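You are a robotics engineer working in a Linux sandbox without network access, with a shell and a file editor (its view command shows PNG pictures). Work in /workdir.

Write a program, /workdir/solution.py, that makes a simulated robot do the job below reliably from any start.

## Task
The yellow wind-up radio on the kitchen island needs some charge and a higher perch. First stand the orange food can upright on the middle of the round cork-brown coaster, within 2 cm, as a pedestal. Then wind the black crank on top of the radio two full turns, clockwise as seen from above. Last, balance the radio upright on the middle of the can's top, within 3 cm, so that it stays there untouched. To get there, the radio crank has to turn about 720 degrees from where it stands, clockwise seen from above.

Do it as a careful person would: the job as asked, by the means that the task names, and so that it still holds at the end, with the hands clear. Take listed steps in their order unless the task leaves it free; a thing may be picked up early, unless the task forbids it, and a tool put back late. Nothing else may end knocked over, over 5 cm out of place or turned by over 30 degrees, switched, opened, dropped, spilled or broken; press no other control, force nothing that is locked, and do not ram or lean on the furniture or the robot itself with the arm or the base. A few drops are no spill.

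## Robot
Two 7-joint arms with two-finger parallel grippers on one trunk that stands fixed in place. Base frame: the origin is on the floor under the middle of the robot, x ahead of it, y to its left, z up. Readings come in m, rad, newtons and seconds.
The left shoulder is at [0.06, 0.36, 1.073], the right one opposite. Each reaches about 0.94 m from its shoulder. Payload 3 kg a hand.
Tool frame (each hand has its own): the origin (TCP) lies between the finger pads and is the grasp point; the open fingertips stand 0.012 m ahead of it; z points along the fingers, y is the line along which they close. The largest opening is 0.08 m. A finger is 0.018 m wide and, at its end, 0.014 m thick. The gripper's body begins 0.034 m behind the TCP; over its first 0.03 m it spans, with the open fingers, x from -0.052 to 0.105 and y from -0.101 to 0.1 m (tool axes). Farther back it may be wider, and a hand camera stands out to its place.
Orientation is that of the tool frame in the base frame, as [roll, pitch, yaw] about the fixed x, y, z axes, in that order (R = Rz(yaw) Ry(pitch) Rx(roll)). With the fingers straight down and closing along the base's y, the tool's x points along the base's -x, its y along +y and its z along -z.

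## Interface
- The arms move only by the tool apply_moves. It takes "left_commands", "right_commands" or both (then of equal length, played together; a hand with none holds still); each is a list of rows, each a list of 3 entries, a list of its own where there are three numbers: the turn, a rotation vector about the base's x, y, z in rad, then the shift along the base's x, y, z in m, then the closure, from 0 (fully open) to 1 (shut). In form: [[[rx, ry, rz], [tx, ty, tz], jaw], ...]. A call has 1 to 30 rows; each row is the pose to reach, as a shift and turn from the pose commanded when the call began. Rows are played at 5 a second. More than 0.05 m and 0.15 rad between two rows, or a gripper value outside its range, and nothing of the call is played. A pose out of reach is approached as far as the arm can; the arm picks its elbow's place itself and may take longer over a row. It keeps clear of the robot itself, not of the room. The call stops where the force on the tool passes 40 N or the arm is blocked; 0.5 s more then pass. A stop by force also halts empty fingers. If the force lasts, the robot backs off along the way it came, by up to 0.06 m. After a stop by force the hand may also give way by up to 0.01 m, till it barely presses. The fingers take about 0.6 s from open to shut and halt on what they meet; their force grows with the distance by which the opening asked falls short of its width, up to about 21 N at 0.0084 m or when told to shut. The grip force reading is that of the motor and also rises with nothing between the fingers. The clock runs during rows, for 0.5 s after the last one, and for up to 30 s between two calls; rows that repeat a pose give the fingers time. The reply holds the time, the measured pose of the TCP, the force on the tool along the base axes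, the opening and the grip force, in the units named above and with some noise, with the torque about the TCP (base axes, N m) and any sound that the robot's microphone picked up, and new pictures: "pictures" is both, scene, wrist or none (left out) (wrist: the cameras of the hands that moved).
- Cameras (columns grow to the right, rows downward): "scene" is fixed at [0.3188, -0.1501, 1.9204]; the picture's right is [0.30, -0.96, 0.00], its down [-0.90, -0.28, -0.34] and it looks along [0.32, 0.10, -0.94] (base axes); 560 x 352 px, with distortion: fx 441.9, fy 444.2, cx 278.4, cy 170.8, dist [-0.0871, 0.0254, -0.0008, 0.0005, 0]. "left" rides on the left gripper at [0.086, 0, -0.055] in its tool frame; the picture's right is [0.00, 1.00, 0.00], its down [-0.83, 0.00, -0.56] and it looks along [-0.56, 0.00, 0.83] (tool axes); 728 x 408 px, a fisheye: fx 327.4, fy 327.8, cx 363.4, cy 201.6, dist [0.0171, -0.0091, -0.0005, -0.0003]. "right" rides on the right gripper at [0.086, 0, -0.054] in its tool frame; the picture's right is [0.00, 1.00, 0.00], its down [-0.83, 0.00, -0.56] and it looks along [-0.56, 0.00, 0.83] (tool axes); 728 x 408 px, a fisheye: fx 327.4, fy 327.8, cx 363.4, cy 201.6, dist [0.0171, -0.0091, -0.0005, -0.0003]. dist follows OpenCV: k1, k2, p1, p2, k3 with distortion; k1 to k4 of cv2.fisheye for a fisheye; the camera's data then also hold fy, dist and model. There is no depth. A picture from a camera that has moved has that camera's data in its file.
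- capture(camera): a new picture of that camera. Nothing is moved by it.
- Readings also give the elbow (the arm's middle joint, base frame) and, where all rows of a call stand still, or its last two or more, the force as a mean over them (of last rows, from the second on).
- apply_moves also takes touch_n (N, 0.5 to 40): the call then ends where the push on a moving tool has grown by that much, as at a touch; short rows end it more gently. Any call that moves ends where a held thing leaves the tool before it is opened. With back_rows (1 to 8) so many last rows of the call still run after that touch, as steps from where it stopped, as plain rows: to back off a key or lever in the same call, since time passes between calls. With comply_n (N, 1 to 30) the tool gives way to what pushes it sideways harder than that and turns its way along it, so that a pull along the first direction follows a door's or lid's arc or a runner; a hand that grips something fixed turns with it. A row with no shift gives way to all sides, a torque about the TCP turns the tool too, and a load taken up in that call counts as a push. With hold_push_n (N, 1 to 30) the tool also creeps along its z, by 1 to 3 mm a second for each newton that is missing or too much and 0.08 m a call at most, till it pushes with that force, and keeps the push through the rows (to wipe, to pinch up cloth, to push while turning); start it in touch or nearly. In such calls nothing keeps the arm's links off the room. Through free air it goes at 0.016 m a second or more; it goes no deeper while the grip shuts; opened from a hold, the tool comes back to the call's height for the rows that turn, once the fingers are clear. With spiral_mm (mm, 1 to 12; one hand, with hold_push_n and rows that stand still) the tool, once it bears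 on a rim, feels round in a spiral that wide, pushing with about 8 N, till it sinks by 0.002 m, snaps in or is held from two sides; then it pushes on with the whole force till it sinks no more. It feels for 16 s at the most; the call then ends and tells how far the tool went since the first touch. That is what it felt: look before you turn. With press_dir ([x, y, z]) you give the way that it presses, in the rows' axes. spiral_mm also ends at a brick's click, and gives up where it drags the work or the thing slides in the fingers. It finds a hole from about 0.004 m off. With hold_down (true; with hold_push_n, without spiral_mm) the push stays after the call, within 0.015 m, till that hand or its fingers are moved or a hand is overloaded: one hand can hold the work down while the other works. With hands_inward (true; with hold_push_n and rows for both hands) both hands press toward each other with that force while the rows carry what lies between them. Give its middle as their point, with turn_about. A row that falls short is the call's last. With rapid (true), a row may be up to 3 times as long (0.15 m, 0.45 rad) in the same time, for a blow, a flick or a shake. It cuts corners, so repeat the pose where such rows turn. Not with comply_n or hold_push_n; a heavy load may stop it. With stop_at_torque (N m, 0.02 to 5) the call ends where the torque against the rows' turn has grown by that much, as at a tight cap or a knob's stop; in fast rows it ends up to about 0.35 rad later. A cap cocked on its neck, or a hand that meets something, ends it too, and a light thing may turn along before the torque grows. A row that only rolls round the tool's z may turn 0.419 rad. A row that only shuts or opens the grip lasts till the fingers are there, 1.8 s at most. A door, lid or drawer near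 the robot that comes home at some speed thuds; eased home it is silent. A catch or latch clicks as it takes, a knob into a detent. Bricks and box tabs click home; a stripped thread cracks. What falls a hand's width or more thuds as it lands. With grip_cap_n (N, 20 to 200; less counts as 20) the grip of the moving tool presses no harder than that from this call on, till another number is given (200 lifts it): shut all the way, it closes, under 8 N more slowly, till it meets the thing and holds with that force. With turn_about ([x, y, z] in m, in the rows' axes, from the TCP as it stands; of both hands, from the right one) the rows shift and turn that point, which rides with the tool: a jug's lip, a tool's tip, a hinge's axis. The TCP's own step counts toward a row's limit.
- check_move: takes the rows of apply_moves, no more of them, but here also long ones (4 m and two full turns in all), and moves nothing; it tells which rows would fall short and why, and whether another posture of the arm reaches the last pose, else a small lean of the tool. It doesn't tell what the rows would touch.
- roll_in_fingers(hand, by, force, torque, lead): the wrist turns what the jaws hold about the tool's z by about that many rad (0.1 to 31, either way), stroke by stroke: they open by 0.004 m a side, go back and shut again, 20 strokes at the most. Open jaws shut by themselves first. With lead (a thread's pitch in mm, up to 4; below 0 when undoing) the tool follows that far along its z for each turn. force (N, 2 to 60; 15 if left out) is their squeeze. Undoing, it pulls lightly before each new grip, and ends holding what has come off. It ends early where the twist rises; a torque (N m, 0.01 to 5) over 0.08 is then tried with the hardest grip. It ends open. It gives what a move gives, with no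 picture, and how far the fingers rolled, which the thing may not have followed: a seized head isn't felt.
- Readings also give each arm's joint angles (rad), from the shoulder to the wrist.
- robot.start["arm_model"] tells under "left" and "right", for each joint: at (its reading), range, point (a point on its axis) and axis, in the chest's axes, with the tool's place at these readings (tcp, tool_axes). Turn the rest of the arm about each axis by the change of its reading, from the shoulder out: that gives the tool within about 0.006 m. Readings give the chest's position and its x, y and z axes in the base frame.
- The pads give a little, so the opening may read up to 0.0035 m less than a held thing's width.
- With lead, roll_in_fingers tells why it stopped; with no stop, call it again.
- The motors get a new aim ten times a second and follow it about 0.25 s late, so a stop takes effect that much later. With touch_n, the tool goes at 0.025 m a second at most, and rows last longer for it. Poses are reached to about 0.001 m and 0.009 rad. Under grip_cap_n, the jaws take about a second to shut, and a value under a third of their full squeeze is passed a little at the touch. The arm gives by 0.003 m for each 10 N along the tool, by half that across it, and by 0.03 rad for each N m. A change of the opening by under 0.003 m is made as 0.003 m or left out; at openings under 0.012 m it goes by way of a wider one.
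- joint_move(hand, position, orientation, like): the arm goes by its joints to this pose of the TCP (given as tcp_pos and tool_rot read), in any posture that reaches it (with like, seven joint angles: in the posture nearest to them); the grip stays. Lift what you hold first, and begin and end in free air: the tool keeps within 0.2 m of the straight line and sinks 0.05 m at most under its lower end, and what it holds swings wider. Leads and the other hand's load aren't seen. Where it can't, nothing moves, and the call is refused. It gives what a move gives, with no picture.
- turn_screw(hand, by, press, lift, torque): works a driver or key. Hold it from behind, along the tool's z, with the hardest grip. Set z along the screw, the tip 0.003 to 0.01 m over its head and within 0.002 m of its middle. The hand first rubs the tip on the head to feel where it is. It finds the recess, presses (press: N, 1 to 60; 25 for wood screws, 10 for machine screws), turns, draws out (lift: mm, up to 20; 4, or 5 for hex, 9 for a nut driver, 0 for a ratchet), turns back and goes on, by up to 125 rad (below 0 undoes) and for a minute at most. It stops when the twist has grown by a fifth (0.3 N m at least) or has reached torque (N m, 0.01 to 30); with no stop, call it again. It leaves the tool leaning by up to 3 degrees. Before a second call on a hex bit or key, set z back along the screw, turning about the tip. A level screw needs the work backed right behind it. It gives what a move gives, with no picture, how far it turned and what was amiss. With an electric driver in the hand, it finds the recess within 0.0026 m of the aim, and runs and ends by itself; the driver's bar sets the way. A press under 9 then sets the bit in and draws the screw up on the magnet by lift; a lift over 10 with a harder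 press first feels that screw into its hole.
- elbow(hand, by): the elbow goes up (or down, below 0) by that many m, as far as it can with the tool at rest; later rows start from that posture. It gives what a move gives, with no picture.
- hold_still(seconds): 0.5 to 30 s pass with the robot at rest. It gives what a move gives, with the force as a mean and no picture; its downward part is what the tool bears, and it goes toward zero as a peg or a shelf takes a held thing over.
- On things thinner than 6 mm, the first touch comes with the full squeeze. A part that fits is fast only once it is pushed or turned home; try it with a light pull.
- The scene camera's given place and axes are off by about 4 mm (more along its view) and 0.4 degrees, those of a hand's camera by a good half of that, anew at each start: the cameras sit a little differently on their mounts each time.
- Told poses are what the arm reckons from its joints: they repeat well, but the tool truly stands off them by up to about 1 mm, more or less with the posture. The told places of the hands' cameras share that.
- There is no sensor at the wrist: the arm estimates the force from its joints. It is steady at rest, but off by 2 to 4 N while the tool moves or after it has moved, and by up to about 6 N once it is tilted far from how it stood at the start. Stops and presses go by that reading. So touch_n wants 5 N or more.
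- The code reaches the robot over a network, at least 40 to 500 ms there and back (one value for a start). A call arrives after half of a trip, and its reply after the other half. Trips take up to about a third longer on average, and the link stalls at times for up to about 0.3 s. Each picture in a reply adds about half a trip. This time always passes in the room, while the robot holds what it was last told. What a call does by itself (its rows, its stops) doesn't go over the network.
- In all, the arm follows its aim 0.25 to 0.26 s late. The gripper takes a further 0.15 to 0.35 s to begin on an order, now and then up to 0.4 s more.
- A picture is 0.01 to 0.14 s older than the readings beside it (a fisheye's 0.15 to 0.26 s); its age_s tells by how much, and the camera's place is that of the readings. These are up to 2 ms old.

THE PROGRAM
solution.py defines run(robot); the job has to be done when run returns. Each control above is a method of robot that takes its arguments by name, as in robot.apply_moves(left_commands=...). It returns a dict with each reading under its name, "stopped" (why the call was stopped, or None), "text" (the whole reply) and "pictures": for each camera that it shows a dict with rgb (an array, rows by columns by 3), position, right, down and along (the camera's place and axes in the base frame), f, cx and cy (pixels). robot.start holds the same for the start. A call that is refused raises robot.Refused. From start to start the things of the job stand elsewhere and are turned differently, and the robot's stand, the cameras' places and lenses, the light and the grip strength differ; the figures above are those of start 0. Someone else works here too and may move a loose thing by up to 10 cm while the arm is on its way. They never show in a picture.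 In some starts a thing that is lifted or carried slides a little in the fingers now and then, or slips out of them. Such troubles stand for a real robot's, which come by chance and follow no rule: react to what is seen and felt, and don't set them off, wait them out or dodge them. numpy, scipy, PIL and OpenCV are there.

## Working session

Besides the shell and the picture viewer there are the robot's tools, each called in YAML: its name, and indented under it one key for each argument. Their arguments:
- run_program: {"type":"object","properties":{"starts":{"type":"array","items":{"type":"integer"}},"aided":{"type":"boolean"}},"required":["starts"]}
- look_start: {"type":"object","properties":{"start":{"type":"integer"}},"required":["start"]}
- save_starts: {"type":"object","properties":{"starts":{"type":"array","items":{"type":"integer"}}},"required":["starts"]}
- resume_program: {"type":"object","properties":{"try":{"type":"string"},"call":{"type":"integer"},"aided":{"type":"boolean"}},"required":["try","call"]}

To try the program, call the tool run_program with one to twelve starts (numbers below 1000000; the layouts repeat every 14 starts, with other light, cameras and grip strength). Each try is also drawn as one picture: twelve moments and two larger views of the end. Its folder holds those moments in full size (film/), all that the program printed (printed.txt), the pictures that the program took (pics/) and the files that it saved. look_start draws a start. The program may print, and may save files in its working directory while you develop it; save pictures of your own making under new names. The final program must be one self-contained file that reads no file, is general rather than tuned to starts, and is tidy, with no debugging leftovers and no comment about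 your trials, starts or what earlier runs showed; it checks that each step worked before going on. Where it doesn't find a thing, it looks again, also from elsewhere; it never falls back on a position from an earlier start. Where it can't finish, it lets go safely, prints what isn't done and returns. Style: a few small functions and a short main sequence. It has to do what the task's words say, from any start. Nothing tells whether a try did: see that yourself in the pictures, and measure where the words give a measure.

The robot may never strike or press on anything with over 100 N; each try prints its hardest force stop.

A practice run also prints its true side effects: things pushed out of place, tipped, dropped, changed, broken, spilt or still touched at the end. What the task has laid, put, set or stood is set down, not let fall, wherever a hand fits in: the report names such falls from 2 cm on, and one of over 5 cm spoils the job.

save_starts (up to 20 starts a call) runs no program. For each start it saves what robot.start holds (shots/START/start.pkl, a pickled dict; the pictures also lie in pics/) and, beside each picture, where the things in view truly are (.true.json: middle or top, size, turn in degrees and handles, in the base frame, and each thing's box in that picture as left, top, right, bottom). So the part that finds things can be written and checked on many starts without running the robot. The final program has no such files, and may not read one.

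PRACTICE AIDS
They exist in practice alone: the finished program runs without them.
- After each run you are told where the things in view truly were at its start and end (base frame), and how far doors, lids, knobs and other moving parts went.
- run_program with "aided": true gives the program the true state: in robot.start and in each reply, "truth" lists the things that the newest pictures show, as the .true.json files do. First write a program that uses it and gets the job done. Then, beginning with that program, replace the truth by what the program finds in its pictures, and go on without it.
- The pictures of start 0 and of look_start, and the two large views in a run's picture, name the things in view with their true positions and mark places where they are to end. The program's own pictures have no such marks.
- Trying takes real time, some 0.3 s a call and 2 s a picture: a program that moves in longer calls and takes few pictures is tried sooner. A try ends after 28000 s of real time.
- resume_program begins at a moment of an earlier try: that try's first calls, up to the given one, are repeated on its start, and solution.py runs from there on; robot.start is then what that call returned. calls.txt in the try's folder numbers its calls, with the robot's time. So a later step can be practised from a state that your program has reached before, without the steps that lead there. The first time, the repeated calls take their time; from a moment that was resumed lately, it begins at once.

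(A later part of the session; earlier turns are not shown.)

```bash
cd /workdir && cp dev/main.py solution.py && wc -l solution.py && cat solution.py
```

```text
726 solution.py
"""Stands the can on the coaster, winds the radio's crank two turns and balances the radio on the can.

Things are found by matching drawings of their shapes to the hand cameras' pictures. What was last
seen decides which step comes next, so a thing that slips or gets moved is simply seen to again.
"""
from collections import namedtuple
from itertools import product

import cv2
import numpy as np
from scipy.optimize import minimize
from scipy.spatial.transform import Rotation

TABLE, ISLAND_FRONT = 0.91, 0.5
COASTER_HEIGHT, CAN_HEIGHT = 0.006, 0.11
PERCH = TABLE + COASTER_HEIGHT + CAN_HEIGHT
CAN_WIDTH, RADIO_WIDTH, KNOB_WIDTH, OPEN = 0.073, 0.07, 0.0175, 0.08
CRANK_ARM, HALF_LENGTH = 0.048, 0.0875
KNOB_HOLD, BODY_HOLD = 0.126, 0.078    # heights of the two grips above the radio's foot
WINDING, WINDING_SLACK, STROKE = np.radians([728, 10, 250])
CAN_SLACK, RADIO_SLACK, WORKPLACE_SLACK = 0.012, 0.02, 0.018
REACH = 0.70                           # shoulder to wrist, short of the straight arm
APPROACH = 0.08
HOVER = 0.028                          # of a carried thing above what it passes over
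SKIM, RAMP = 0.012, 0.125              # the can's lift on its way, and the last stretch, where it rises
SPACING = 0.165                        # between the middles of the radio and the can
MOST_STEPS = 24
TILTS = np.radians(np.arange(0, 51, 5))
HANDOVER = np.array([0.6, 0.0])        # both hands reach here
PARK = np.array([0.44, 0.41, 1.3, -0.7, 0.4, 0])
LOOKOUTS = [PARK, np.array([0.45, 0.1, 1.3, 0, 0.1, 0]), np.array([0.65, 0.3, 1.28, -1.3, 0.3, 0])]

# A thing's pose is [x, y, z of its foot, yaw, pitch, crank turned clockwise].
# A hand's pose is [x, y, z, heading, tilt of the fingers toward the heading, sideways lean].
X, Y, Z, YAW, PITCH, CRANK = range(6)
HEADING = YAW


class Setback(Exception):
    """A step went wrong, and has to be begun again."""


class Hopeless(Exception):
    """The job cannot go on."""


# ---------------------------------------------------------------- geometry

def wrap(angle, period=2 * np.pi):
    return (angle + period / 2) % period - period / 2


def unit(angle):
    return np.array([np.cos(angle), np.sin(angle)])


def gap(a, b):
    return np.linalg.norm(a[:2] - b[:2])


def direction(a, b):
    return np.arctan2(b[Y] - a[Y], b[X] - a[X])


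def tool_pose(place, height, heading, tilt=0.0):
    return np.array([place[X], place[Y], height, heading, tilt, 0.0])


def attitude(pose):
    return Rotation.from_euler('ZYX', pose[3:] * [1, -1, 1]) * Rotation.from_euler('y', np.pi)


def backed(pose, back=APPROACH, aside=0.0):
    """The hand's pose drawn back along the fingers, and shifted to the camera's side."""
    return pose + np.r_[attitude(pose).apply([aside, 0, -back]), 0, 0, 0]


def raised(pose, by):
    return pose + [0, 0, by, 0, 0, 0]


def level(pose, height):
    return raised(pose, height - pose[Z])


def share_till(start, end, short):
    """The share of the way from start to end that stops so far short of the end."""
    return 1 - short / max(gap(start, end), short)


def corner(start, end):
    """A waypoint that keeps a move on the near side of the island, where it is free."""
    return np.array([min(start[X], end[X]), max(start, end, key=lambda place: place[X])[Y]])


# ---------------------------------------------------------------- seeing

def box(xs, ys, zs):
    return np.array(list(product(xs, ys, zs)))


def drum(radius, zs, x=0.0):
    return np.array([[*(radius * unit(a) + [x, 0]), z] for a in np.arange(32) * np.pi / 16 for z in zs])


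def rounded_box(xs, half_width, low, high):
    return np.vstack([box(xs, (b - half_width, half_width - b), (low + a, high - a))
                      for a, b in ((0, 0.008), (0.0024, 0.0024), (0.008, 0))])


OTHER, ORANGE, CORK, YELLOW, BLACK, WOOD = range(6)
LABEL, LID, DISC = drum(0.036, (0.04, 0.1)), drum(0.0365, (0.1, 0.107)), drum(0.05, (0, COASTER_HEIGHT))
CASE = rounded_box((-0.079, 0.079), 0.032, 0.006, 0.087)
CAPS = [rounded_box((0.079 * end, HALF_LENGTH * end), 0.036, 0, 0.085) for end in (-1, 1)]
HANDLE = [drum(0.007, (0.087, 0.098)), box((0, 0.052), (-0.007, 0.007), (0.098, 0.103)),
          drum(0.008, (0.103, 0.13), CRANK_ARM)]

Kind = namedtuple('Kind', 'colours colour_height solidity foot step free least_match')
KINDS = {'can': Kind([ORANGE], 0.07, 0.4, TABLE + COASTER_HEIGHT / 2, 0.01, [X, Y], 0.33),
         'coaster': Kind([CORK], COASTER_HEIGHT, 1.0, TABLE, 0.01, [X, Y], 0.4),
         'radio': Kind([YELLOW, BLACK], 0.08, 1.0, TABLE, 0.02, [X, Y, YAW, CRANK], 0.43)}
NUDGES = np.diag([0.006, 0.006, 0.006, 0.08, 0.06, 0.12])
FOCAL, CENTRE, SIZE = 330, np.array([630, 330]), np.array([1260, 560])


def shape(name, pose, eye):
    """A thing's convex parts with their colours, from the back to the front as the eye sees them."""
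    turn = Rotation.from_euler('ZY', pose[[YAW, PITCH]]).as_matrix()
    parts = [(ORANGE, LABEL), (OTHER, LID)] if name == 'can' else [(CORK, DISC)]
    if name == 'radio':
        lengthwise = (eye - pose[:3]) @ turn[:, 0]
        parts = [(BLACK, cap) for cap in (CAPS if lengthwise > 0 else CAPS[::-1])]
        parts.insert(1 if abs(lengthwise) > CASE[:, X].max() else 2, (YELLOW, CASE))
        wound = Rotation.from_euler('z', -pose[CRANK]).as_matrix()
        parts += [(BLACK, part @ wound.T) for part in HANDLE]
    return [(colour, part @ turn.T + pose[:3]) for colour, part in parts]


def white_balanced(rgb):
    """The picture scaled so that the pale counter top comes out white."""
    rgb = rgb.astype('f4') / 255
    _, sat, val = cv2.split(cv2.cvtColor(rgb, cv2.COLOR_RGB2HSV))
    pale = sat <= max(0.3, np.percentile(sat, 20))
    low, high = np.percentile(val[pale & (val >= min(0.3, val[pale].max()))], [60, 90])
    return rgb / np.median(rgb[pale & (val >= low) & (val <= high)], axis=0)


def colour_classes(rgb):
    hue, sat, val = cv2.split(cv2.cvtColor(rgb, cv2.COLOR_RGB2HSV))
    yellow = (hue > 36) & (hue < 65) & (sat > 0.55) & (val > 0.33)
    orange = (hue > 10) & (hue <= 36) & (sat > 0.6)
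    wood = orange & (cv2.blur(orange * np.where(hue > 28, 1.0, -0.4), (41, 41)) > 0)    # less red than the can
    cork = (hue > 28) & (hue < 41) & (sat > 0.28)
    return np.select([yellow, val < 0.4, wood, orange, cork], [YELLOW, BLACK, WOOD, ORANGE, CORK], OTHER)


def agreement(drawn, seen, solidity):
    """The overlap of two masks; with a low solidity, gaps in the colour count for less."""
    both = np.sum(drawn & seen)
    return both / (both + solidity * np.sum(drawn & ~seen) + np.sum(seen & ~drawn) / solidity + 1)


class View:
    """A hand camera's picture, straightened and sorted by colour."""

    def __init__(self, picture):
        self.eye = np.array(picture['position'], float)
        self.axes = np.array([picture[axis] for axis in ('right', 'down', 'along')])
        lens = np.array([[picture['f'], 0, picture['cx']], [0, picture['fy'], picture['cy']], [0, 0, 1]])
        pinhole = np.array([[FOCAL, 0, CENTRE[0]], [0, FOCAL, CENTRE[1]], [0, 0, 1.0]])
        col, row = cv2.fisheye.initUndistortRectifyMap(lens, np.array(picture['dist']), np.eye(3), pinhole,
                                                       SIZE, cv2.CV_32F)
        x, y = (col - picture['cx']) / picture['f'], (row - picture['cy']) / picture['fy']
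        fingers = (y > 0.5) | ((y > 0.22) & (abs(x) > 0.3))
        self.clear = (np.hypot(x, y) < 1.08) & (row > 1) & ~fingers
        rgb = cv2.remap(white_balanced(picture['rgb']), col, row, cv2.INTER_LINEAR)
        self.shade, self.colours = rgb.max(2), colour_classes(rgb)

    def project(self, points):
        local = (points - self.eye) @ self.axes.T
        return FOCAL * local[..., :2] / np.maximum(local[..., 2:], 0.01) + CENTRE

    def sample(self, image, grid):
        return cv2.remap(image.astype('f4'), self.project(grid).astype('f4'), None, cv2.INTER_LINEAR)

    def draw(self, parts, size, origin=0, stride=1):
        image = np.zeros(size, 'u1')
        for colour, part in parts:
            pixels = np.rint((self.project(part) - origin) / stride * 16).astype('i4')
            cv2.fillConvexPoly(image, cv2.convexHull(pixels), colour, shift=4)
        return image

    def leave_out(self, name, pose):
        """Disregards what a known thing hides."""
        body = [(1, drum(0.039, (0, CAN_HEIGHT)) + pose[:3])] if name == 'can' else shape(name, pose, self.eye)
        self.clear &= self.draw(body, self.clear.shape) == 0

    def matcher(self, name, pose, size, margin, colours):
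        """A function that rates poses near this one, in a window of about size by size pixels."""
        points = np.vstack([part for _, part in shape(name, pose, self.eye)])
        pixels = self.project(points[:, None] + margin * np.vstack([self.axes[:2], -self.axes[:2]]))
        low, high = np.clip([pixels.min((0, 1)), pixels.max((0, 1))], 0, SIZE - 1).astype(int)
        stride = int(np.sqrt(np.prod(high - low)) / size) + 1
        window = np.s_[low[1]:high[1] + 1:stride, low[0]:high[0] + 1:stride]
        clear = self.clear[window]
        seen = self.colours[window][clear]

        def match(trial):
            drawn = self.draw(shape(name, trial, self.eye), clear.shape, low, stride)[clear]
            return np.mean([agreement(drawn == c, seen == c, KINDS[name].solidity) for c in colours])
        return match

    def mount_error(self, tool):
        """How far the camera sits off its told place (tool axes), from the edges of the open fingers' pads."""
        shifts = np.arange(-0.009, 0.009, 0.0001)

        def edge(start, end, way):
            grid = np.linspace([*start, 0.012], [*end, 0.012], 30) + shifts[:, None, None] * way
            shade = self.sample(self.shade, tool[:3] + grid @ attitude(tool).as_matrix().T)
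            profile = np.clip(shade, 0.3, 0.45).mean(1)
            return shifts[np.argmax(profile[10:] - profile[:-10]) + 5]
        flanks = [edge([-0.006, 0.059 * side], [0.004, 0.0526 * side], [0, side, 0]) for side in (1, -1)]
        x, y = np.mean(flanks) / 0.64, (flanks[0] - flanks[1]) / 2
        tip = min(edge([0.008, y + 0.044 * side], [0.008, y + 0.049 * side], [1, 0, 0]) for side in (1, -1))
        return np.array([x, y, (tip - x) / 1.16])


def search(view, name):
    """The rough pose on the island that suits the thing's main colour best, or None."""
    kind = KINDS[name]
    xs, ys = np.arange(ISLAND_FRONT + 0.02, 1.0, kind.step), np.arange(-0.4, 0.5, kind.step)
    grid = np.stack(np.meshgrid(xs, ys, kind.foot), -1)[:, :, 0]

    def share(colour, height):
        mask = (view.colours == colour) & view.clear
        return view.sample(cv2.blur(mask.astype('f4'), (31, 31)), grid + [0, 0, height])
    likely = share(kind.colours[0], kind.colour_height) > 0.02
    if name == 'can':
        likely &= np.maximum(share(WOOD, 0), share(WOOD, CAN_HEIGHT)) < 0.15
    yaws = np.arange(6) * np.pi / 6 if YAW in kind.free else [0]
    poses = [np.array([*spot, yaw, 0, 0]) for spot in grid[likely] for yaw in yaws]
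    return max(poses, key=lambda pose: view.matcher(name, pose, 60, 0.08, kind.colours[:1])(pose), default=None)


def fit(view, name, pose, free):
    """Refines the free entries of a pose; gives the match and the pose."""
    simplex = np.vstack([np.zeros(len(free)), np.eye(len(free))])
    for size, margin in ((100, 0.04), (260, 0.02), (260, 0.02)):
        match = view.matcher(name, pose, size, margin, KINDS[name].colours)
        if CRANK in free:
            pose = max((pose + k * NUDGES[CRANK] for k in range(-26, 27)), key=match)
        best = minimize(lambda q: -match(pose + q @ NUDGES[free]), simplex[0], method='Nelder-Mead',
                        options=dict(initial_simplex=simplex, xatol=0.02, fatol=1e-3))
        pose = pose + best.x @ NUDGES[free]
    return match(pose), pose


def locate(view, name, known=None):
    """The thing's pose, found afresh or near its known one, or None if it does not show."""
    kind = KINDS[name]
    fits = [fit(view, name, pose, kind.free) for pose in (search(view, name), known) if pose is not None]
    fits = [(match, pose) for match, pose in fits if match >= kind.least_match and pose[X] > ISLAND_FRONT]
    return max(fits, key=lambda found: found[0], default=(0, None))[1]


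# ---------------------------------------------------------------- moving

class Hand:
    def __init__(self, robot, side):
        self.robot, self.side, self.reading = robot, side, robot.start
        self.sign = 1 if side == 'left' else -1
        self.shoulder = np.array([0.06, 0.36 * self.sign, 1.073])
        self.jaw = 0.0
        self.held_width = None
        self.resting = None    # the pose in which what it has lifted can be put down
        self.mount_errors = []

    @property
    def pose(self):
        place, turn = (np.array(self.reading[self.side + key]) for key in ('_tcp_pos', '_tool_rot'))
        upright = Rotation.from_euler('xyz', turn) * Rotation.from_euler('y', np.pi)
        heading, pitch, lean = upright.as_euler('ZYX')
        middle = self.wrist_middle(place)
        return np.r_[place, middle + wrap(heading - middle), -pitch, lean]

    @property
    def holding(self):
        return self.held_width is not None and abs(self.reading[self.side + '_grip_width'] - self.held_width) < 0.004

    def bearing(self, place):
        return direction(self.shoulder, place)

    def wrist_middle(self, place):
        """The heading at which the wrist can turn equally far both ways."""
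        return self.bearing(place) - 0.8 * self.sign

    def stretch(self, pose):
        """The distance from the shoulder to the wrist that a pose needs."""
        fingers = np.r_[np.sin(pose[PITCH]) * unit(pose[HEADING]), -np.cos(pose[PITCH])]
        span = pose[:3] - 0.2065 * fingers - self.shoulder
        along = span @ fingers
        return np.hypot(along, np.linalg.norm(span - along * fingers) - 0.088)

    def tilt_for(self, height, *places):
        """The least outward tilt with which the hand reaches all these places."""
        def need(tilt):
            return max(REACH, *(self.stretch(tool_pose(p, height, self.bearing(p), tilt)) for p in places))
        return min(TILTS, key=need)

    def play(self, poses, **options):
        """Goes through the poses, and tells whether the last was reached."""
        for first in range(0, len(poses), 30):
            part, here = poses[first:first + 30], self.pose
            rows = [[(attitude(pose) * attitude(here).inv()).as_rotvec().tolist(),
                     (pose - here)[:3].tolist(), self.jaw] for pose in part]
            self.reading = self.robot.apply_moves(**{self.side + '_commands': rows}, **options)
            miss = self.pose - part[-1]
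            if self.reading['stopped'] or np.linalg.norm(miss[:3]) > 0.008 or np.linalg.norm(miss[3:]) > 0.04:
                return False
        return True

    def move(self, goal, step=0.03, **options):
        way = goal - self.pose
        rows = int(max(np.linalg.norm(way[:3]) / step, np.abs(way[3:]).sum() / 0.1)) + 1
< truncated lines 327-399 >
...little different after each mishap so that it is not repeated."""
        thing, coaster = self.things[name], self.things['coaster']
        heading = hand.bearing(thing)
        if name == 'can' and 0.04 < gap(thing, coaster) < 0.1:    # it may lean on the rim, so close across the lean
            heading += wrap(direction(coaster, thing) - heading, np.pi)
        return heading + 0.3 * np.sin(2 * self.mishaps)

    def use(self, hand):
        if hand is not self.active:
            self.active.park()
            self.active, self.idle = hand, self.active

    def spot(self, view, name):
        """Notes where a thing shows in a view, and gives its whole pose there, or None."""
        if name == 'coaster' and 'can' in self.things:
            view.leave_out('can', self.things['can'])
        pose = locate(view, name, self.things.get(name))
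        if pose is not None:
            self.things.setdefault(name, np.zeros(6))[:3] = pose[:3]
        return pose

    def find(self, *names):
        """Looks for things from where the hands are, then from other places; gives what the first look showed."""
        sightings = []
        for hand, place in [(self.active, None), (self.idle, None), *product(self.hands, LOOKOUTS)]:
            if place is not None:
                self.use(hand)
                hand.park(place)
            view = hand.look()
            sightings.append({name: self.spot(view, name) for name in names})
            names = [name for name in names if sightings[-1][name] is None]
            if not names:
                return sightings[0]
        raise Hopeless(f'no upright {" or ".join(names)} is to be seen')

    def inspect(self, hand, name, heading=None):
        """Takes a close look at a thing, and tells whether it was where it had been seen."""
        self.use(hand)
        known = self.things[name].copy()
        heading = self.facing(hand, name) if heading is None else heading
        aside = 0.05 if name == 'can' else 0.02    # the can's colour shows only from the side
        places = [backed(tool_pose(known, known[Z] + 0.11, heading, tilt), 0.1, aside) for tilt in TILTS]
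        hand.move(min(places, key=lambda pose: max(hand.stretch(pose), REACH)))
        seen = self.find(*(('can', 'coaster') if name == 'can' else (name,)))[name]
        if seen is None or np.linalg.norm((seen - known)[:3]) > 0.025 or hand is not self.active:
            self.mishaps += 1
            return False
        if name == 'radio':
            self.count_turns(seen)
        return True

    def count_turns(self, seen):
        """Takes over the radio's seen angles, with the whole and half turns that are known already."""
        radio = self.things['radio']
        radio[YAW] += wrap(seen[YAW] - radio[YAW], np.pi)
        radio[CRANK] += wrap(radio[YAW] - seen[YAW] + seen[CRANK] - radio[CRANK])
        if self.crank_goal is None:
            self.crank_goal = radio[CRANK] + WINDING

    def take(self, hand, name, grasp, width):
        """Feels its way down to a grasp, and shuts the fingers if the thing is still there."""
        hand.go(backed(grasp))
        hand.move(grasp, 0.005, touch_n=10)
        if np.linalg.norm((hand.pose - grasp)[:3]) > 0.008:
            raise Setback(f'the fingers did not get around the {name}')
        match, seen = fit(hand.look(), name, self.things[name], [X, Y])
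        if match < 0.3 or gap(seen, self.things[name]) > 0.012:
            raise Setback(f'the {name} is no longer between the fingers')
        hand.grip(width)

    def lift(self, hand, name, height):
        """Lifts the held thing's foot to a height, and checks that it came along."""
        if hand.resting is None:
            hand.resting = hand.pose
        thing = self.things[name]
        hand.go(raised(hand.resting, height - thing[Z]), 0.012)
        _, seen = fit(hand.look(), name, level(thing, height), [Z, PITCH] if name == 'radio' else [Z])
        lowest = seen[Z] - HALF_LENGTH * abs(seen[PITCH])
        if lowest < height - 0.016 or not hand.holding:
            raise Setback(f'the {name} slid in the fingers')

    def carry(self, hand, name, place, heading=None, share=1.0, rise=0.0):
        """Moves the lifted thing toward a place where it could be put down, by a share of the way."""
        start, thing = hand.pose, self.things[name]
        heading = hand.bearing(place) if heading is None else heading
        way = share * np.r_[place[:2] - thing[:2], 0, heading - start[HEADING], 0, 0]
        hand.go(raised(start + way, rise), 0.008 if rise else 0.018)
        thing += way
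        hand.resting += way


# ---------------------------------------------------------------- planning

Lift = namedtuple('Lift', 'hand heading tilt final_heading')


def carry_plan(job):
    """The hand that takes the can and where to: the coaster, or first to where the other hand reaches."""
    can, coaster = job.things['can'], job.things['coaster']

    def easiest(*places):
        return min(job.hands, key=lambda hand: max(gap(place, hand.shoulder) for place in places))

    def tilt(*places):
        return easiest(*places).tilt_for(PERCH, *places)
    if tilt(can, coaster) > max(0.5, tilt(can), tilt(coaster)):
        return easiest(can), HANDOVER
    return easiest(can, coaster), coaster


def lift_plan(job, hand):
    """The grip across the radio, and the turn, with which a hand best reaches the can's top."""
    radio, sideways = job.things['radio'], -hand.sign * np.pi / 2
    knob = radio[YAW] - (radio[CRANK] if job.crank_goal is None else job.crank_goal)
    heading = sideways + wrap(radio[YAW] - sideways, np.pi)
    # The knob has room under the camera's side of the hand; under the other side only at a tilt.
    tilts = (0.21, 0.32, 0.43) if np.cos(knob - heading) > 0 else (0.0,)
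    finals = np.linspace(sideways, hand.bearing(job.things['can']), 4)
    options = [Lift(hand, heading, tilt, final) for tilt in tilts for final in finals]
    return min(options, key=lambda plan: perch_stretch(job, plan))


def lift_plans(job):
    """The plans of the hands that reach the can's top, or else of the one that comes nearest."""
    plans = [lift_plan(job, hand) for hand in job.hands]
    least = min(perch_stretch(job, plan) for plan in plans)
    return [plan for plan in plans if perch_stretch(job, plan) == least]


def perch_stretch(job, plan):
    pose = tool_pose(job.things['can'], PERCH + BODY_HOLD, plan.final_heading, plan.tilt)
    return max(REACH + 0.01, plan.hand.stretch(backed(pose)), plan.hand.stretch(raised(pose, HOVER)))


def lift_stretch(plan, place):
    return plan.hand.stretch(tool_pose(place, PERCH + BODY_HOLD + HOVER, plan.heading, plan.tilt))


def wind_stretch(hand, place):
    knob = place[:2] + CRANK_ARM * unit(hand.bearing(place))
    return hand.stretch(tool_pose(knob, TABLE + KNOB_HOLD + APPROACH, 0))


def drag_way(radio, place):
    return [radio[:2], np.array([place[X], min(radio[Y], place[Y])]), place]


def workplace(job):
    """The nearest place clear of the can where the radio can be both wound and lifted."""
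    radio, can, plans = job.things['radio'], job.things['can'], lift_plans(job)

    def cost(place):
        start, bend, end = drag_way(radio, place)
        room = np.linalg.norm(np.linspace([start, bend], [bend, end], 10) - can[:2], axis=2).min()
        stretch = max(min(wind_stretch(hand, place) for hand in job.hands),
                      min(lift_stretch(plan, place) for plan in plans))
        excess = [2 * (stretch - REACH), 0.15 - room, SPACING - gap(place, can)]
        return gap(place, radio) + 20 * np.maximum(excess, 0).sum()
    return min(box(np.arange(0.6, 0.8, 0.01), np.arange(min(radio[Y], -0.14), 0.15, 0.01), [0])[:, :2], key=cost)


def next_step(job):
    """The step that is due. Each step works to half the slack allowed here, so that it is not asked for twice."""
    can, coaster, radio = (job.things[name] for name in KINDS)
    if job.perched:
        return perch_radio if gap(radio, can) > RADIO_SLACK else None
    if gap(can, coaster) > CAN_SLACK:
        return stand_can
    if gap(radio, workplace(job)) > WORKPLACE_SLACK:
        return draw_radio_near
    return perch_radio if job.wound else wind_crank


# ---------------------------------------------------------------- the steps

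def carry_can(job, hand, goal):
    """Low, so that a sliding can stays between the fingers; then rising, so that it cannot drag the coaster along."""
    can = job.things['can']
    job.lift(hand, 'can', can[Z] + SKIM)
    if gap(corner(can, goal), goal) > RAMP:
        job.carry(hand, 'can', corner(can, goal))
    job.carry(hand, 'can', goal, share=share_till(can, goal, RAMP))
    job.carry(hand, 'can', goal, rise=COASTER_HEIGHT + HOVER - SKIM)


def centre_over_coaster(job, hand):
    """Follows the coaster with the held can till it shows right below."""
    can, coaster = job.things['can'], job.things['coaster']
    for _ in range(3):
        view = hand.look()
        view.leave_out('can', raised(can, COASTER_HEIGHT + HOVER))
        if job.spot(view, 'coaster') is None and job.spot(job.idle.look(), 'coaster') is None:
            raise Setback('the coaster is out of sight')
        if gap(coaster, can) < 0.003:
            return
        job.carry(hand, 'can', coaster)


def stand_can(job):
    can, (hand, goal) = job.things['can'], carry_plan(job)
    if not job.inspect(hand, 'can') or gap(can, job.things['coaster']) < CAN_SLACK / 2:
        return
    tilt = hand.tilt_for(PERCH + 0.04, can, goal)
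    depth = 0.027 - 0.024 * np.sin(tilt) ** 2    # a tilted palm comes nearer to the rim
    job.take(hand, 'can', tool_pose(can, can[Z] + CAN_HEIGHT - depth, job.facing(hand, 'can'), tilt), CAN_WIDTH)
    carry_can(job, hand, goal)
    if goal is not HANDOVER:
        centre_over_coaster(job, hand)
    if not hand.set_down(hand.resting[Z]):
        raise Setback('the can did not come to rest')
    hand.release()
    job.inspect(hand, 'can')


def take_knob(job, hand, heading, tilted):
    radio = job.things['radio']
    knob, height = radio[:2] + CRANK_ARM * unit(radio[YAW] - radio[CRANK]), radio[Z] + KNOB_HOLD
    tilt = hand.tilt_for(height + 0.04, knob) if tilted else 0.0
    job.take(hand, 'radio', tool_pose(knob, height, heading, tilt), KNOB_WIDTH)


def draw_radio_near(job):
    """Slides the radio by its knob, which a tilted hand reaches from farther away than its case."""
    radio = job.things['radio']
    hand = min(job.hands, key=lambda hand: gap(hand.shoulder, radio))
    if not job.inspect(hand, 'radio'):
        return
    start, *stops = drag_way(radio.copy(), workplace(job))
    take_knob(job, hand, hand.bearing(radio), tilted=True)
    grasp = hand.pose
    for stop in stops:
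        hand.go(grasp + np.r_[stop - start, 0, 0, 0, 0], 0.012)
        radio[:2] = stop
    hand.release()


def wind_crank(job):
    """Turns the knob round the hub with the wrist, stroke by stroke, and looks how far it has come."""
    radio = job.things['radio']
    hand = min(job.hands, key=lambda hand: wind_stretch(hand, radio))
    heading = hand.wrist_middle(radio) + STROKE / 2
    for _ in range(5):
        if not job.inspect(hand, 'radio', heading) or abs(job.crank_goal - radio[CRANK]) < WINDING_SLACK / 2:
            return
        by = np.clip(job.crank_goal - radio[CRANK], -0.4, STROKE)
        take_knob(job, hand, heading, tilted=False)
        start = hand.pose
        arm = direction(radio, start)
        hand.play([tool_pose(radio[:2] + gap(start, radio) * unit(arm - angle), start[Z], start[HEADING] - angle)
                   for angle in np.linspace(0, by, int(abs(by) / 0.1) + 2)[1:]])
        radio[CRANK] += start[HEADING] - hand.pose[HEADING]
        hand.release()


def case_grip(radio, heading, tilt):
    """The hand's pose for holding the radio; if tilted, a little off the middle, away from the knob."""
    return tool_pose(radio[:2] - (0.005 if tilt else 0) * unit(heading), radio[Z] + BODY_HOLD, heading, tilt)


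def can_moved(job):
    """Whether the waiting hand sees the can off its place, by more than a view from afar may err."""
    view, can = job.idle.look(), job.things['can']
    view.leave_out('radio', raised(job.things['radio'], HOVER))
    seen = locate(view, 'can', can)
    return seen is not None and 0.07 * gap(view.eye, can) < gap(seen, can) < 0.15


def set_on_can(job, plan):
    """Brings the lifted radio over the can and lowers it; then stands back to see where it is."""
    hand, radio = plan.hand, job.things['radio']
    radio[:3] = *job.things['can'][:2], PERCH
    radio[YAW] += plan.final_heading - hand.pose[HEADING]
    goal = case_grip(radio, plan.final_heading, plan.tilt)
    if hand.move(raised(goal, HOVER), 0.022) and hand.holding and not can_moved(job) and hand.set_down(goal[Z]):
        hand.release()
    else:
        print('Trying again: the radio was not set down on the can')
        hand.move(level(hand.pose, goal[Z] + HOVER), 0.012)
        hand.let_go()
    hand.park()
    job.find('radio')


def perch_radio(job):
    """Takes the radio by its case, carries it low till it is beside the can, and puts it on top."""
    radio, can = job.things['radio'], job.things['can']
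    hand = min(lift_plans(job), key=lambda plan: lift_stretch(plan, radio)).hand
    if not (job.perched or job.inspect(hand, 'can')):
        return
    if not job.inspect(hand, 'radio', lift_plan(job, hand).heading) or next_step(job) is not perch_radio:
        return
    plan = lift_plan(job, hand)
    job.take(hand, 'radio', case_grip(radio, plan.heading, plan.tilt), RADIO_WIDTH)
    if gap(radio, can) > SPACING:
        job.lift(hand, 'radio', TABLE + HOVER)
        job.carry(hand, 'radio', can, plan.final_heading, share_till(radio, can, SPACING))
    job.lift(hand, 'radio', PERCH + HOVER)
    set_on_can(job, plan)


def report(job, step):
    """Prints what is left of the job if this step is the next one."""
    tasks = {'standing the can on the coaster': step is not stand_can,
             'winding the crank': job.wound,
             'balancing the radio on the can': step is None}
    left = ', '.join(task for task, done in tasks.items() if not done)
    print(f'Not done: {left}' if left else 'Done: the wound radio stands on the can on the coaster')


def run(robot):
    job, step = Job(robot), stand_can
    try:
        for hand in job.hands:
            hand.park()
        job.find(*KINDS)
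        for _ in range(MOST_STEPS):
            try:
                step(job)
            except (Setback, robot.Refused) as setback:
                print(f'Trying again: {setback}')
                job.mishaps += 1
                job.active.let_go()
            step = next_step(job)
            if step is None:
                break
    except (Hopeless, robot.Refused) as reason:
        print(f'Giving up: {reason}')
        job.active.let_go()
    job.active.park()
    report(job, step)
```

```bash
cd /workdir && sed -n 325,402p solution.py
```

```text
        return self.play(np.linspace(self.pose, goal, rows + 1)[1:], **options)

    def go(self, goal, step=0.03):
        """A move that has to arrive, with whatever is held still in the fingers."""
        arrived = self.move(goal, step)
        if self.held_width and not self.holding:
            raise Setback(f'the {self.side} hand lost its hold')
        if not arrived:
            raise Setback(f'the {self.side} hand did not get through')

    def park(self, place=PARK):
        self.move(place * [1, self.sign, 1, self.sign, 1, 1], 0.04)

    def look(self):
        self.play([self.pose], pictures='wrist')
        view, pose = View(self.reading['pictures'][self.side]), self.pose
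        if self.jaw == 0 and pose[Z] > PERCH + 0.04:
            self.mount_errors.append(view.mount_error(pose))
        if self.mount_errors:
            view.eye -= attitude(pose).apply(np.median(self.mount_errors, axis=0))
        return view

    def grip(self, width):
        """Squeezes a thing of this width; should it slip out, the fingers stop short of anything else."""
        self.jaw, self.held_width = min(1.0, 1 - (width - 0.02) / OPEN), width
        self.play([self.pose] * 2)
        if not self.holding:
            raise Setback(f'the {self.side} hand missed its grip')

    def set_down(self, height):
        """Lowers to about this height, till two touches in a row agree; tells whether the held thing rests."""
        for _ in range(5):
            before = self.pose
            met_nothing = self.move(level(before, height - 0.012), 0.004, touch_n=7)
            if met_nothing or not self.holding:
                return False
            if before[Z] - self.pose[Z] < 0.002:
                return True
        return False

    def release(self):
        self.jaw, self.held_width, self.resting = 0.0, None, None
        self.play([self.pose] * 2)
        self.move(backed(self.pose), 0.015)

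    def let_go(self):
        """Gets clear after a setback; a lifted thing is first put down."""
        if self.holding and self.resting is not None:
            self.move(level(self.resting, self.pose[Z]), 0.015)
            self.set_down(self.resting[Z])
        if self.jaw > 0 or self.pose[Z] < PERCH + 0.05:
            self.release()


class Job:
    """The two hands, of which one works while the other waits aside, and what they last saw."""

    def __init__(self, robot):
        self.active, self.idle = self.hands = Hand(robot, 'right'), Hand(robot, 'left')
        self.things = {}
        self.crank_goal = None
        self.mishaps = 0

    @property
    def perched(self):
        return self.things['radio'][Z] > PERCH - 0.01

    @property
    def wound(self):
        return self.crank_goal is not None and abs(self.crank_goal - self.things['radio'][CRANK]) < WINDING_SLACK

    def facing(self, hand, name):
        """A heading toward a thing, a little different after each mishap so that it is not repeated."""
        thing, coaster = self.things[name], self.things['coaster']
        heading = hand.bearing(thing)
        if name == 'can' and 0.04 < gap(thing, coaster) < 0.1:    # it may lean on the rim, so close across the lean
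            heading += wrap(direction(coaster, thing) - heading, np.pi)
        return heading + 0.3 * np.sin(2 * self.mishaps)
```

run_program:
  starts: [2002,2003,2004,2005,2006,2007,2008]
  aided: false

```text
start 2002: the program ran to its end; ended at 219 s after 93 calls; force stops 0; side effects: none; picture: runs/032_start2002/film.png
truly, at the start (base frame, m): peaches can middle [0.592, -0.059, 0.965], turned 148.0 degrees; coaster middle [0.726, 0.085, 0.913], turned -170.0 degrees; radio crank middle [0.77, -0.227, 1.021], turned to -0.0 degrees (shut 0.0, open 360.0); crank weather radio middle [0.77, -0.193, 0.958], turned -90.0 degrees; radio band dial middle [0.726, -0.235, 0.94], turned to 0.0 degrees (shut 0.0, open 120.0); radio switch middle [0.726, -0.187, 0.943], turned to -0.0 degrees (shut 0.0, open 30.0); white paper bag middle [0.94, 0.24, 0.999]; cereal bowl middle [0.88, 0.05, 0.941], turned 180.0 degrees
truly, at the end (base frame, m): peaches can middle [0.728, 0.083, 0.971], turned 157.0 degrees; coaster middle [0.726, 0.085, 0.913], turned -170.0 degrees; radio crank middle [0.725, 0.05, 1.137], turned to 727.2 degrees (shut 0.0, open 360.0); crank weather radio middle [0.729, 0.084, 1.074], turned -90.0 degrees
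truly, parts that move: radio crank turns from 0 (shut) to 360 (open) degrees: -0 at the start, -0.5 to 727.2 on the way, 727.2 at the end; radio band dial turns from 0 (shut) to 120 (open) degrees: 0 at the start, 0 to 0 on the way, 0 at the end; radio switch turns from 0 (shut) to 30 (open) degrees: -0 at the start, -0 to -0 on the way, -0 at the end; island right drawer slides from 0 (shut) to 390 (open) mm: 0 at the start, 0 to 0 on the way, 0 at the end; island middle top drawer slides from 0 (shut) to 390 (open) mm: 0 at the start, 0 to 0 on the way, 0 at the end
Done: the wound radio stands on the can on the coaster

start 2003: the program ran to its end; ended at 212 s after 89 calls; force stops 0; side effects: none; picture: runs/032_start2003/film.png
truly, at the start (base frame, m): peaches can middle [0.722, 0.134, 0.965], turned 32.0 degrees; coaster middle [0.567, 0.069, 0.913], turned 54.0 degrees; radio crank middle [0.771, -0.216, 1.021], turned to -0.0 degrees (shut 0.0, open 360.0); crank weather radio middle [0.771, -0.182, 0.958], turned -90.0 degrees; radio band dial middle [0.727, -0.224, 0.94], turned to 0.0 degrees (shut 0.0, open 120.0); radio switch middle [0.727, -0.176, 0.943], turned to -0.0 degrees (shut 0.0, open 30.0)
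truly, at the end (base frame, m): peaches can middle [0.568, 0.07, 0.971], turned 22.0 degrees; coaster middle [0.567, 0.069, 0.913], turned 54.0 degrees; radio crank middle [0.566, 0.04, 1.137], turned to 724.2 degrees (shut 0.0, open 360.0); crank weather radio middle [0.568, 0.074, 1.074], turned -91.0 degrees; radio switch middle [0.525, 0.08, 1.058], turned to -0.0 degrees (shut 0.0, open 30.0)
truly, parts that move: radio crank turns from 0 (shut) to 360 (open) degrees: -0 at the start, -0.3 to 724.2 on the way, 724.2 at the end; radio band dial turns from 0 (shut) to 120 (open) degrees: 0 at the start, 0 to 0 on the way, 0 at the end; radio switch turns from 0 (shut) to 30 (open) degrees: -0 at the start, -0 to -0 on the way, -0 at the end; island right drawer slides from 0 (shut) to 390 (open) mm: 0 at the start, 0 to 0 on the way, 0 at the end; island middle top drawer slides from 0 (shut) to 390 (open) mm: 0 at the start, 0 to 0 on the way, 0 at the end; kitchen scale tare button slides from 0 (shut) to 2 (open) mm: -0 at the start, -0 to -0 on the way, -0 at the end; coin bank lid turns from 0 (shut) to 90 (open) degrees: -0 at the start, -0 to -0 on the way, -0 at the end
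Done: the wound radio stands on the can on the coaster

start 2004: the program ran to its end; ended at 226 s after 88 calls; force stops 0; side effects: none; picture: runs/032_start2004/film.png
truly, at the start (base frame, m): peaches can middle [0.615, -0.154, 0.965], turned -7.0 degrees; coaster middle [0.608, 0.022, 0.913], turned 152.0 degrees; radio crank middle [0.764, -0.267, 1.021], turned to -0.0 degrees (shut 0.0, open 360.0); crank weather radio middle [0.764, -0.233, 0.958], turned -90.0 degrees; radio band dial middle [0.72, -0.275, 0.94], turned to 0.0 degrees (shut 0.0, open 120.0); radio switch middle [0.72, -0.227, 0.943], turned to -0.0 degrees (shut 0.0, open 30.0); cereal bowl middle [0.88, 0.05, 0.941], turned 180.0 degrees
truly, at the end (base frame, m): peaches can middle [0.61, 0.022, 0.971], turned 7.0 degrees; coaster middle [0.608, 0.022, 0.913], turned 152.0 degrees; radio crank middle [0.609, -0.009, 1.137], turned to 723.7 degrees (shut 0.0, open 360.0); crank weather radio middle [0.611, 0.025, 1.074], turned -90.0 degrees
truly, parts that move: radio crank turns from 0 (shut) to 360 (open) degrees: -0 at the start, -0.2 to 724.1 on the way, 723.7 at the end; radio band dial turns from 0 (shut) to 120 (open) degrees: 0 at the start, 0 to 0 on the way, 0 at the end; radio switch turns from 0 (shut) to 30 (open) degrees: -0 at the start, -0 to -0 on the way, -0 at the end; island right drawer slides from 0 (shut) to 390 (open) mm: 0 at the start, 0 to 0 on the way, 0 at the end; island middle top drawer slides from 0 (shut) to 390 (open) mm: 0 at the start, 0 to 0 on the way, 0 at the end
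Done: the wound radio stands on the can on the coaster

start 2005: the program ran to its end; ended at 232 s after 93 calls; force stops 0; side effects: none; picture: runs/032_start2005/film.png
truly, at the start (base frame, m): peaches can middle [0.655, -0.134, 0.965], turned 54.0 degrees; coaster middle [0.758, 0.254, 0.913], turned 156.0 degrees; radio crank middle [0.767, -0.255, 1.021], turned to -0.0 degrees (shut 0.0, open 360.0); crank weather radio middle [0.767, -0.221, 0.958], turned -90.0 degrees; radio band dial middle [0.723, -0.263, 0.94], turned to 0.0 degrees (shut 0.0, open 120.0); radio switch middle [0.723, -0.215, 0.943], turned to -0.0 degrees (shut 0.0, open 30.0)
truly, at the end (base frame, m): peaches can middle [0.76, 0.253, 0.971], turned 86.0 degrees; coaster middle [0.758, 0.254, 0.913], turned 156.0 degrees; radio crank middle [0.757, 0.221, 1.137], turned to 726.8 degrees (shut 0.0, open 360.0); crank weather radio middle [0.761, 0.254, 1.074], turned -90.0 degrees; radio switch middle [0.717, 0.26, 1.058], turned to -0.0 degrees (shut 0.0, open 30.0); radio band dial middle [0.717, 0.212, 1.056], turned to 0.0 degrees (shut 0.0, open 120.0)
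truly, parts that move: radio crank turns from 0 (shut) to 360 (open) degrees: -0 at the start, -0.1 to 726.8 on the way, 726.8 at the end; radio band dial turns from 0 (shut) to 120 (open) degrees: 0 at the start, 0 to 0 on the way, 0 at the end; radio switch turns from 0 (shut) to 30 (open) degrees: -0 at the start, -0 to -0 on the way, -0 at the end; island right drawer slides from 0 (shut) to 390 (open) mm: 0 at the start, 0 to 0 on the way, 0 at the end; island middle top drawer slides from 0 (shut) to 390 (open) mm: 0 at the start, 0 to 0 on the way, 0 at the end; kitchen scale tare button slides from 0 (shut) to 2 (open) mm: -0 at the start, -0 to -0 on the way, -0 at the end
Done: the wound radio stands on the can on the coaster

start 2006: the program ran to its end; ended at 225 s after 92 calls; force stops 0; side effects: none; picture: runs/032_start2006/film.png
truly, at the start (base frame, m): peaches can middle [0.686, 0.024, 0.965], turned 92.0 degrees; coaster middle [0.753, 0.252, 0.913], turned 73.0 degrees; radio crank middle [0.805, -0.158, 1.021], turned to -0.0 degrees (shut 0.0, open 360.0); crank weather radio middle [0.805, -0.124, 0.958], turned -90.0 degrees; radio band dial middle [0.761, -0.166, 0.94], turned to 0.0 degrees (shut 0.0, open 120.0); radio switch middle [0.761, -0.118, 0.943], turned to -0.0 degrees (shut 0.0, open 30.0); cereal bowl middle [0.88, 0.1, 0.941], turned 180.0 degrees; white paper bag middle [0.94, 0.29, 0.999]
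truly, at the end (base frame, m): peaches can middle [0.755, 0.251, 0.971], turned 112.0 degrees; coaster middle [0.753, 0.252, 0.913], turned 73.0 degrees; radio crank middle [0.754, 0.22, 1.137], turned to 723.6 degrees (shut 0.0, open 360.0); crank weather radio middle [0.756, 0.253, 1.074], turned -90.0 degrees; radio switch middle [0.712, 0.26, 1.058], turned to -0.0 degrees (shut 0.0, open 30.0); radio band dial middle [0.712, 0.212, 1.056], turned to 0.0 degrees (shut 0.0, open 120.0)
truly, parts that move: radio crank turns from 0 (shut) to 360 (open) degrees: -0 at the start, -0 to 723.6 on the way, 723.6 at the end; radio band dial turns from 0 (shut) to 120 (open) degrees: 0 at the start, 0 to 0 on the way, 0 at the end; radio switch turns from 0 (shut) to 30 (open) degrees: -0 at the start, -0 to -0 on the way, -0 at the end; island right drawer slides from 0 (shut) to 390 (open) mm: 0 at the start, 0 to 0 on the way, 0 at the end; island middle top drawer slides from 0 (shut) to 390 (open) mm: 0 at the start, 0 to 0 on the way, 0 at the end; kitchen scale tare button slides from 0 (shut) to 2 (open) mm: -0 at the start, -0 to -0 on the way, -0 at the end; coin bank lid turns from 0 (shut) to 90 (open) degrees: -0 at the start, -0 to -0 on the way, -0 at the end
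Done: the wound radio stands on the can on the coaster

start 2007: the program ran to its end; ended at 234 s after 101 calls; force stops 0; side effects: none; picture: runs/032_start2007/film.png
truly, at the start (base frame, m): peaches can middle [0.697, 0.159, 0.965], turned -89.0 degrees; coaster middle [0.575, 0.196, 0.913], turned 65.0 degrees; radio crank middle [0.887, -0.156, 1.021], turned to -0.0 degrees (shut 0.0, open 360.0); crank weather radio middle [0.887, -0.122, 0.958], turned -90.0 degrees; white paper bag middle [0.94, 0.34, 0.999]
truly, at the end (base frame, m): peaches can middle [0.575, 0.195, 0.971], turned -89.0 degrees; coaster middle [0.575, 0.196, 0.913], turned 65.0 degrees; radio crank middle [0.576, 0.165, 1.137], turned to 719.3 degrees (shut 0.0, open 360.0); crank weather radio middle [0.576, 0.199, 1.074], turned -90.0 degrees; radio switch middle [0.532, 0.205, 1.058], turned to -0.0 degrees (shut 0.0, open 30.0); radio band dial middle [0.532, 0.157, 1.056], turned to 0.0 degrees (shut 0.0, open 120.0)
truly, parts that move: radio crank turns from 0 (shut) to 360 (open) degrees: -0 at the start, -0.2 to 720.5 on the way, 719.3 at the end; radio switch turns from 0 (shut) to 30 (open) degrees: -0 at the start, -0 to -0 on the way, -0 at the end; island right drawer slides from 0 (shut) to 390 (open) mm: 0 at the start, 0 to 0 on the way, 0 at the end; radio band dial turns from 0 (shut) to 120 (open) degrees: 0 at the start, 0 to 0 on the way, 0 at the end; island middle top drawer slides from 0 (shut) to 390 (open) mm: 0 at the start, 0 to 0 on the way, 0 at the end; coin bank lid turns from 0 (shut) to 90 (open) degrees: -0 at the start, -0 to -0 on the way, -0 at the end
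Done: the wound radio stands on the can on the coaster

start 2008: the program ran to its end; ended at 219 s after 95 calls; force stops 0; side effects: none; picture: runs/032_start2008/film.png
truly, at the start (base frame, m): peaches can middle [0.605, 0.049, 0.965], turned -21.0 degrees; coaster middle [0.579, 0.275, 0.913], turned -1.0 degrees; radio crank middle [0.868, -0.121, 1.021], turned to -0.0 degrees (shut 0.0, open 360.0); crank weather radio middle [0.868, -0.087, 0.958], turned -90.0 degrees; cereal bowl middle [0.88, 0.15, 0.941], turned 180.0 degrees; radio band dial middle [0.824, -0.129, 0.94], turned to 0.0 degrees (shut 0.0, open 120.0); white paper bag middle [0.94, 0.34, 0.999]
truly, at the end (base frame, m): peaches can middle [0.581, 0.274, 0.971], turned 0.0 degrees; coaster middle [0.579, 0.275, 0.913], turned -1.0 degrees; radio crank middle [0.58, 0.243, 1.137], turned to 723.0 degrees (shut 0.0, open 360.0); crank weather radio middle [0.582, 0.276, 1.074], turned -90.0 degrees; radio switch middle [0.538, 0.282, 1.058], turned to -0.0 degrees (shut 0.0, open 30.0); radio band dial middle [0.538, 0.234, 1.056], turned to 0.0 degrees (shut 0.0, open 120.0)
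truly, parts that move: radio crank turns from 0 (shut) to 360 (open) degrees: -0 at the start, -0.2 to 723 on the way, 723 at the end; radio band dial turns from 0 (shut) to 120 (open) degrees: 0 at the start, 0 to 0 on the way, 0 at the end; radio switch turns from 0 (shut) to 30 (open) degrees: -0 at the start, -0 to -0 on the way, -0 at the end; island right drawer slides from 0 (shut) to 390 (open) mm: 0 at the start, 0 to 0 on the way, 0 at the end; island middle top drawer slides from 0 (shut) to 390 (open) mm: 0 at the start, 0 to 0 on the way, 0 at the end; kitchen scale tare button slides from 0 (shut) to 2 (open) mm: -0 at the start, -0 to -0 on the way, -0 at the end
Done: the wound radio stands on the can on the coaster
```

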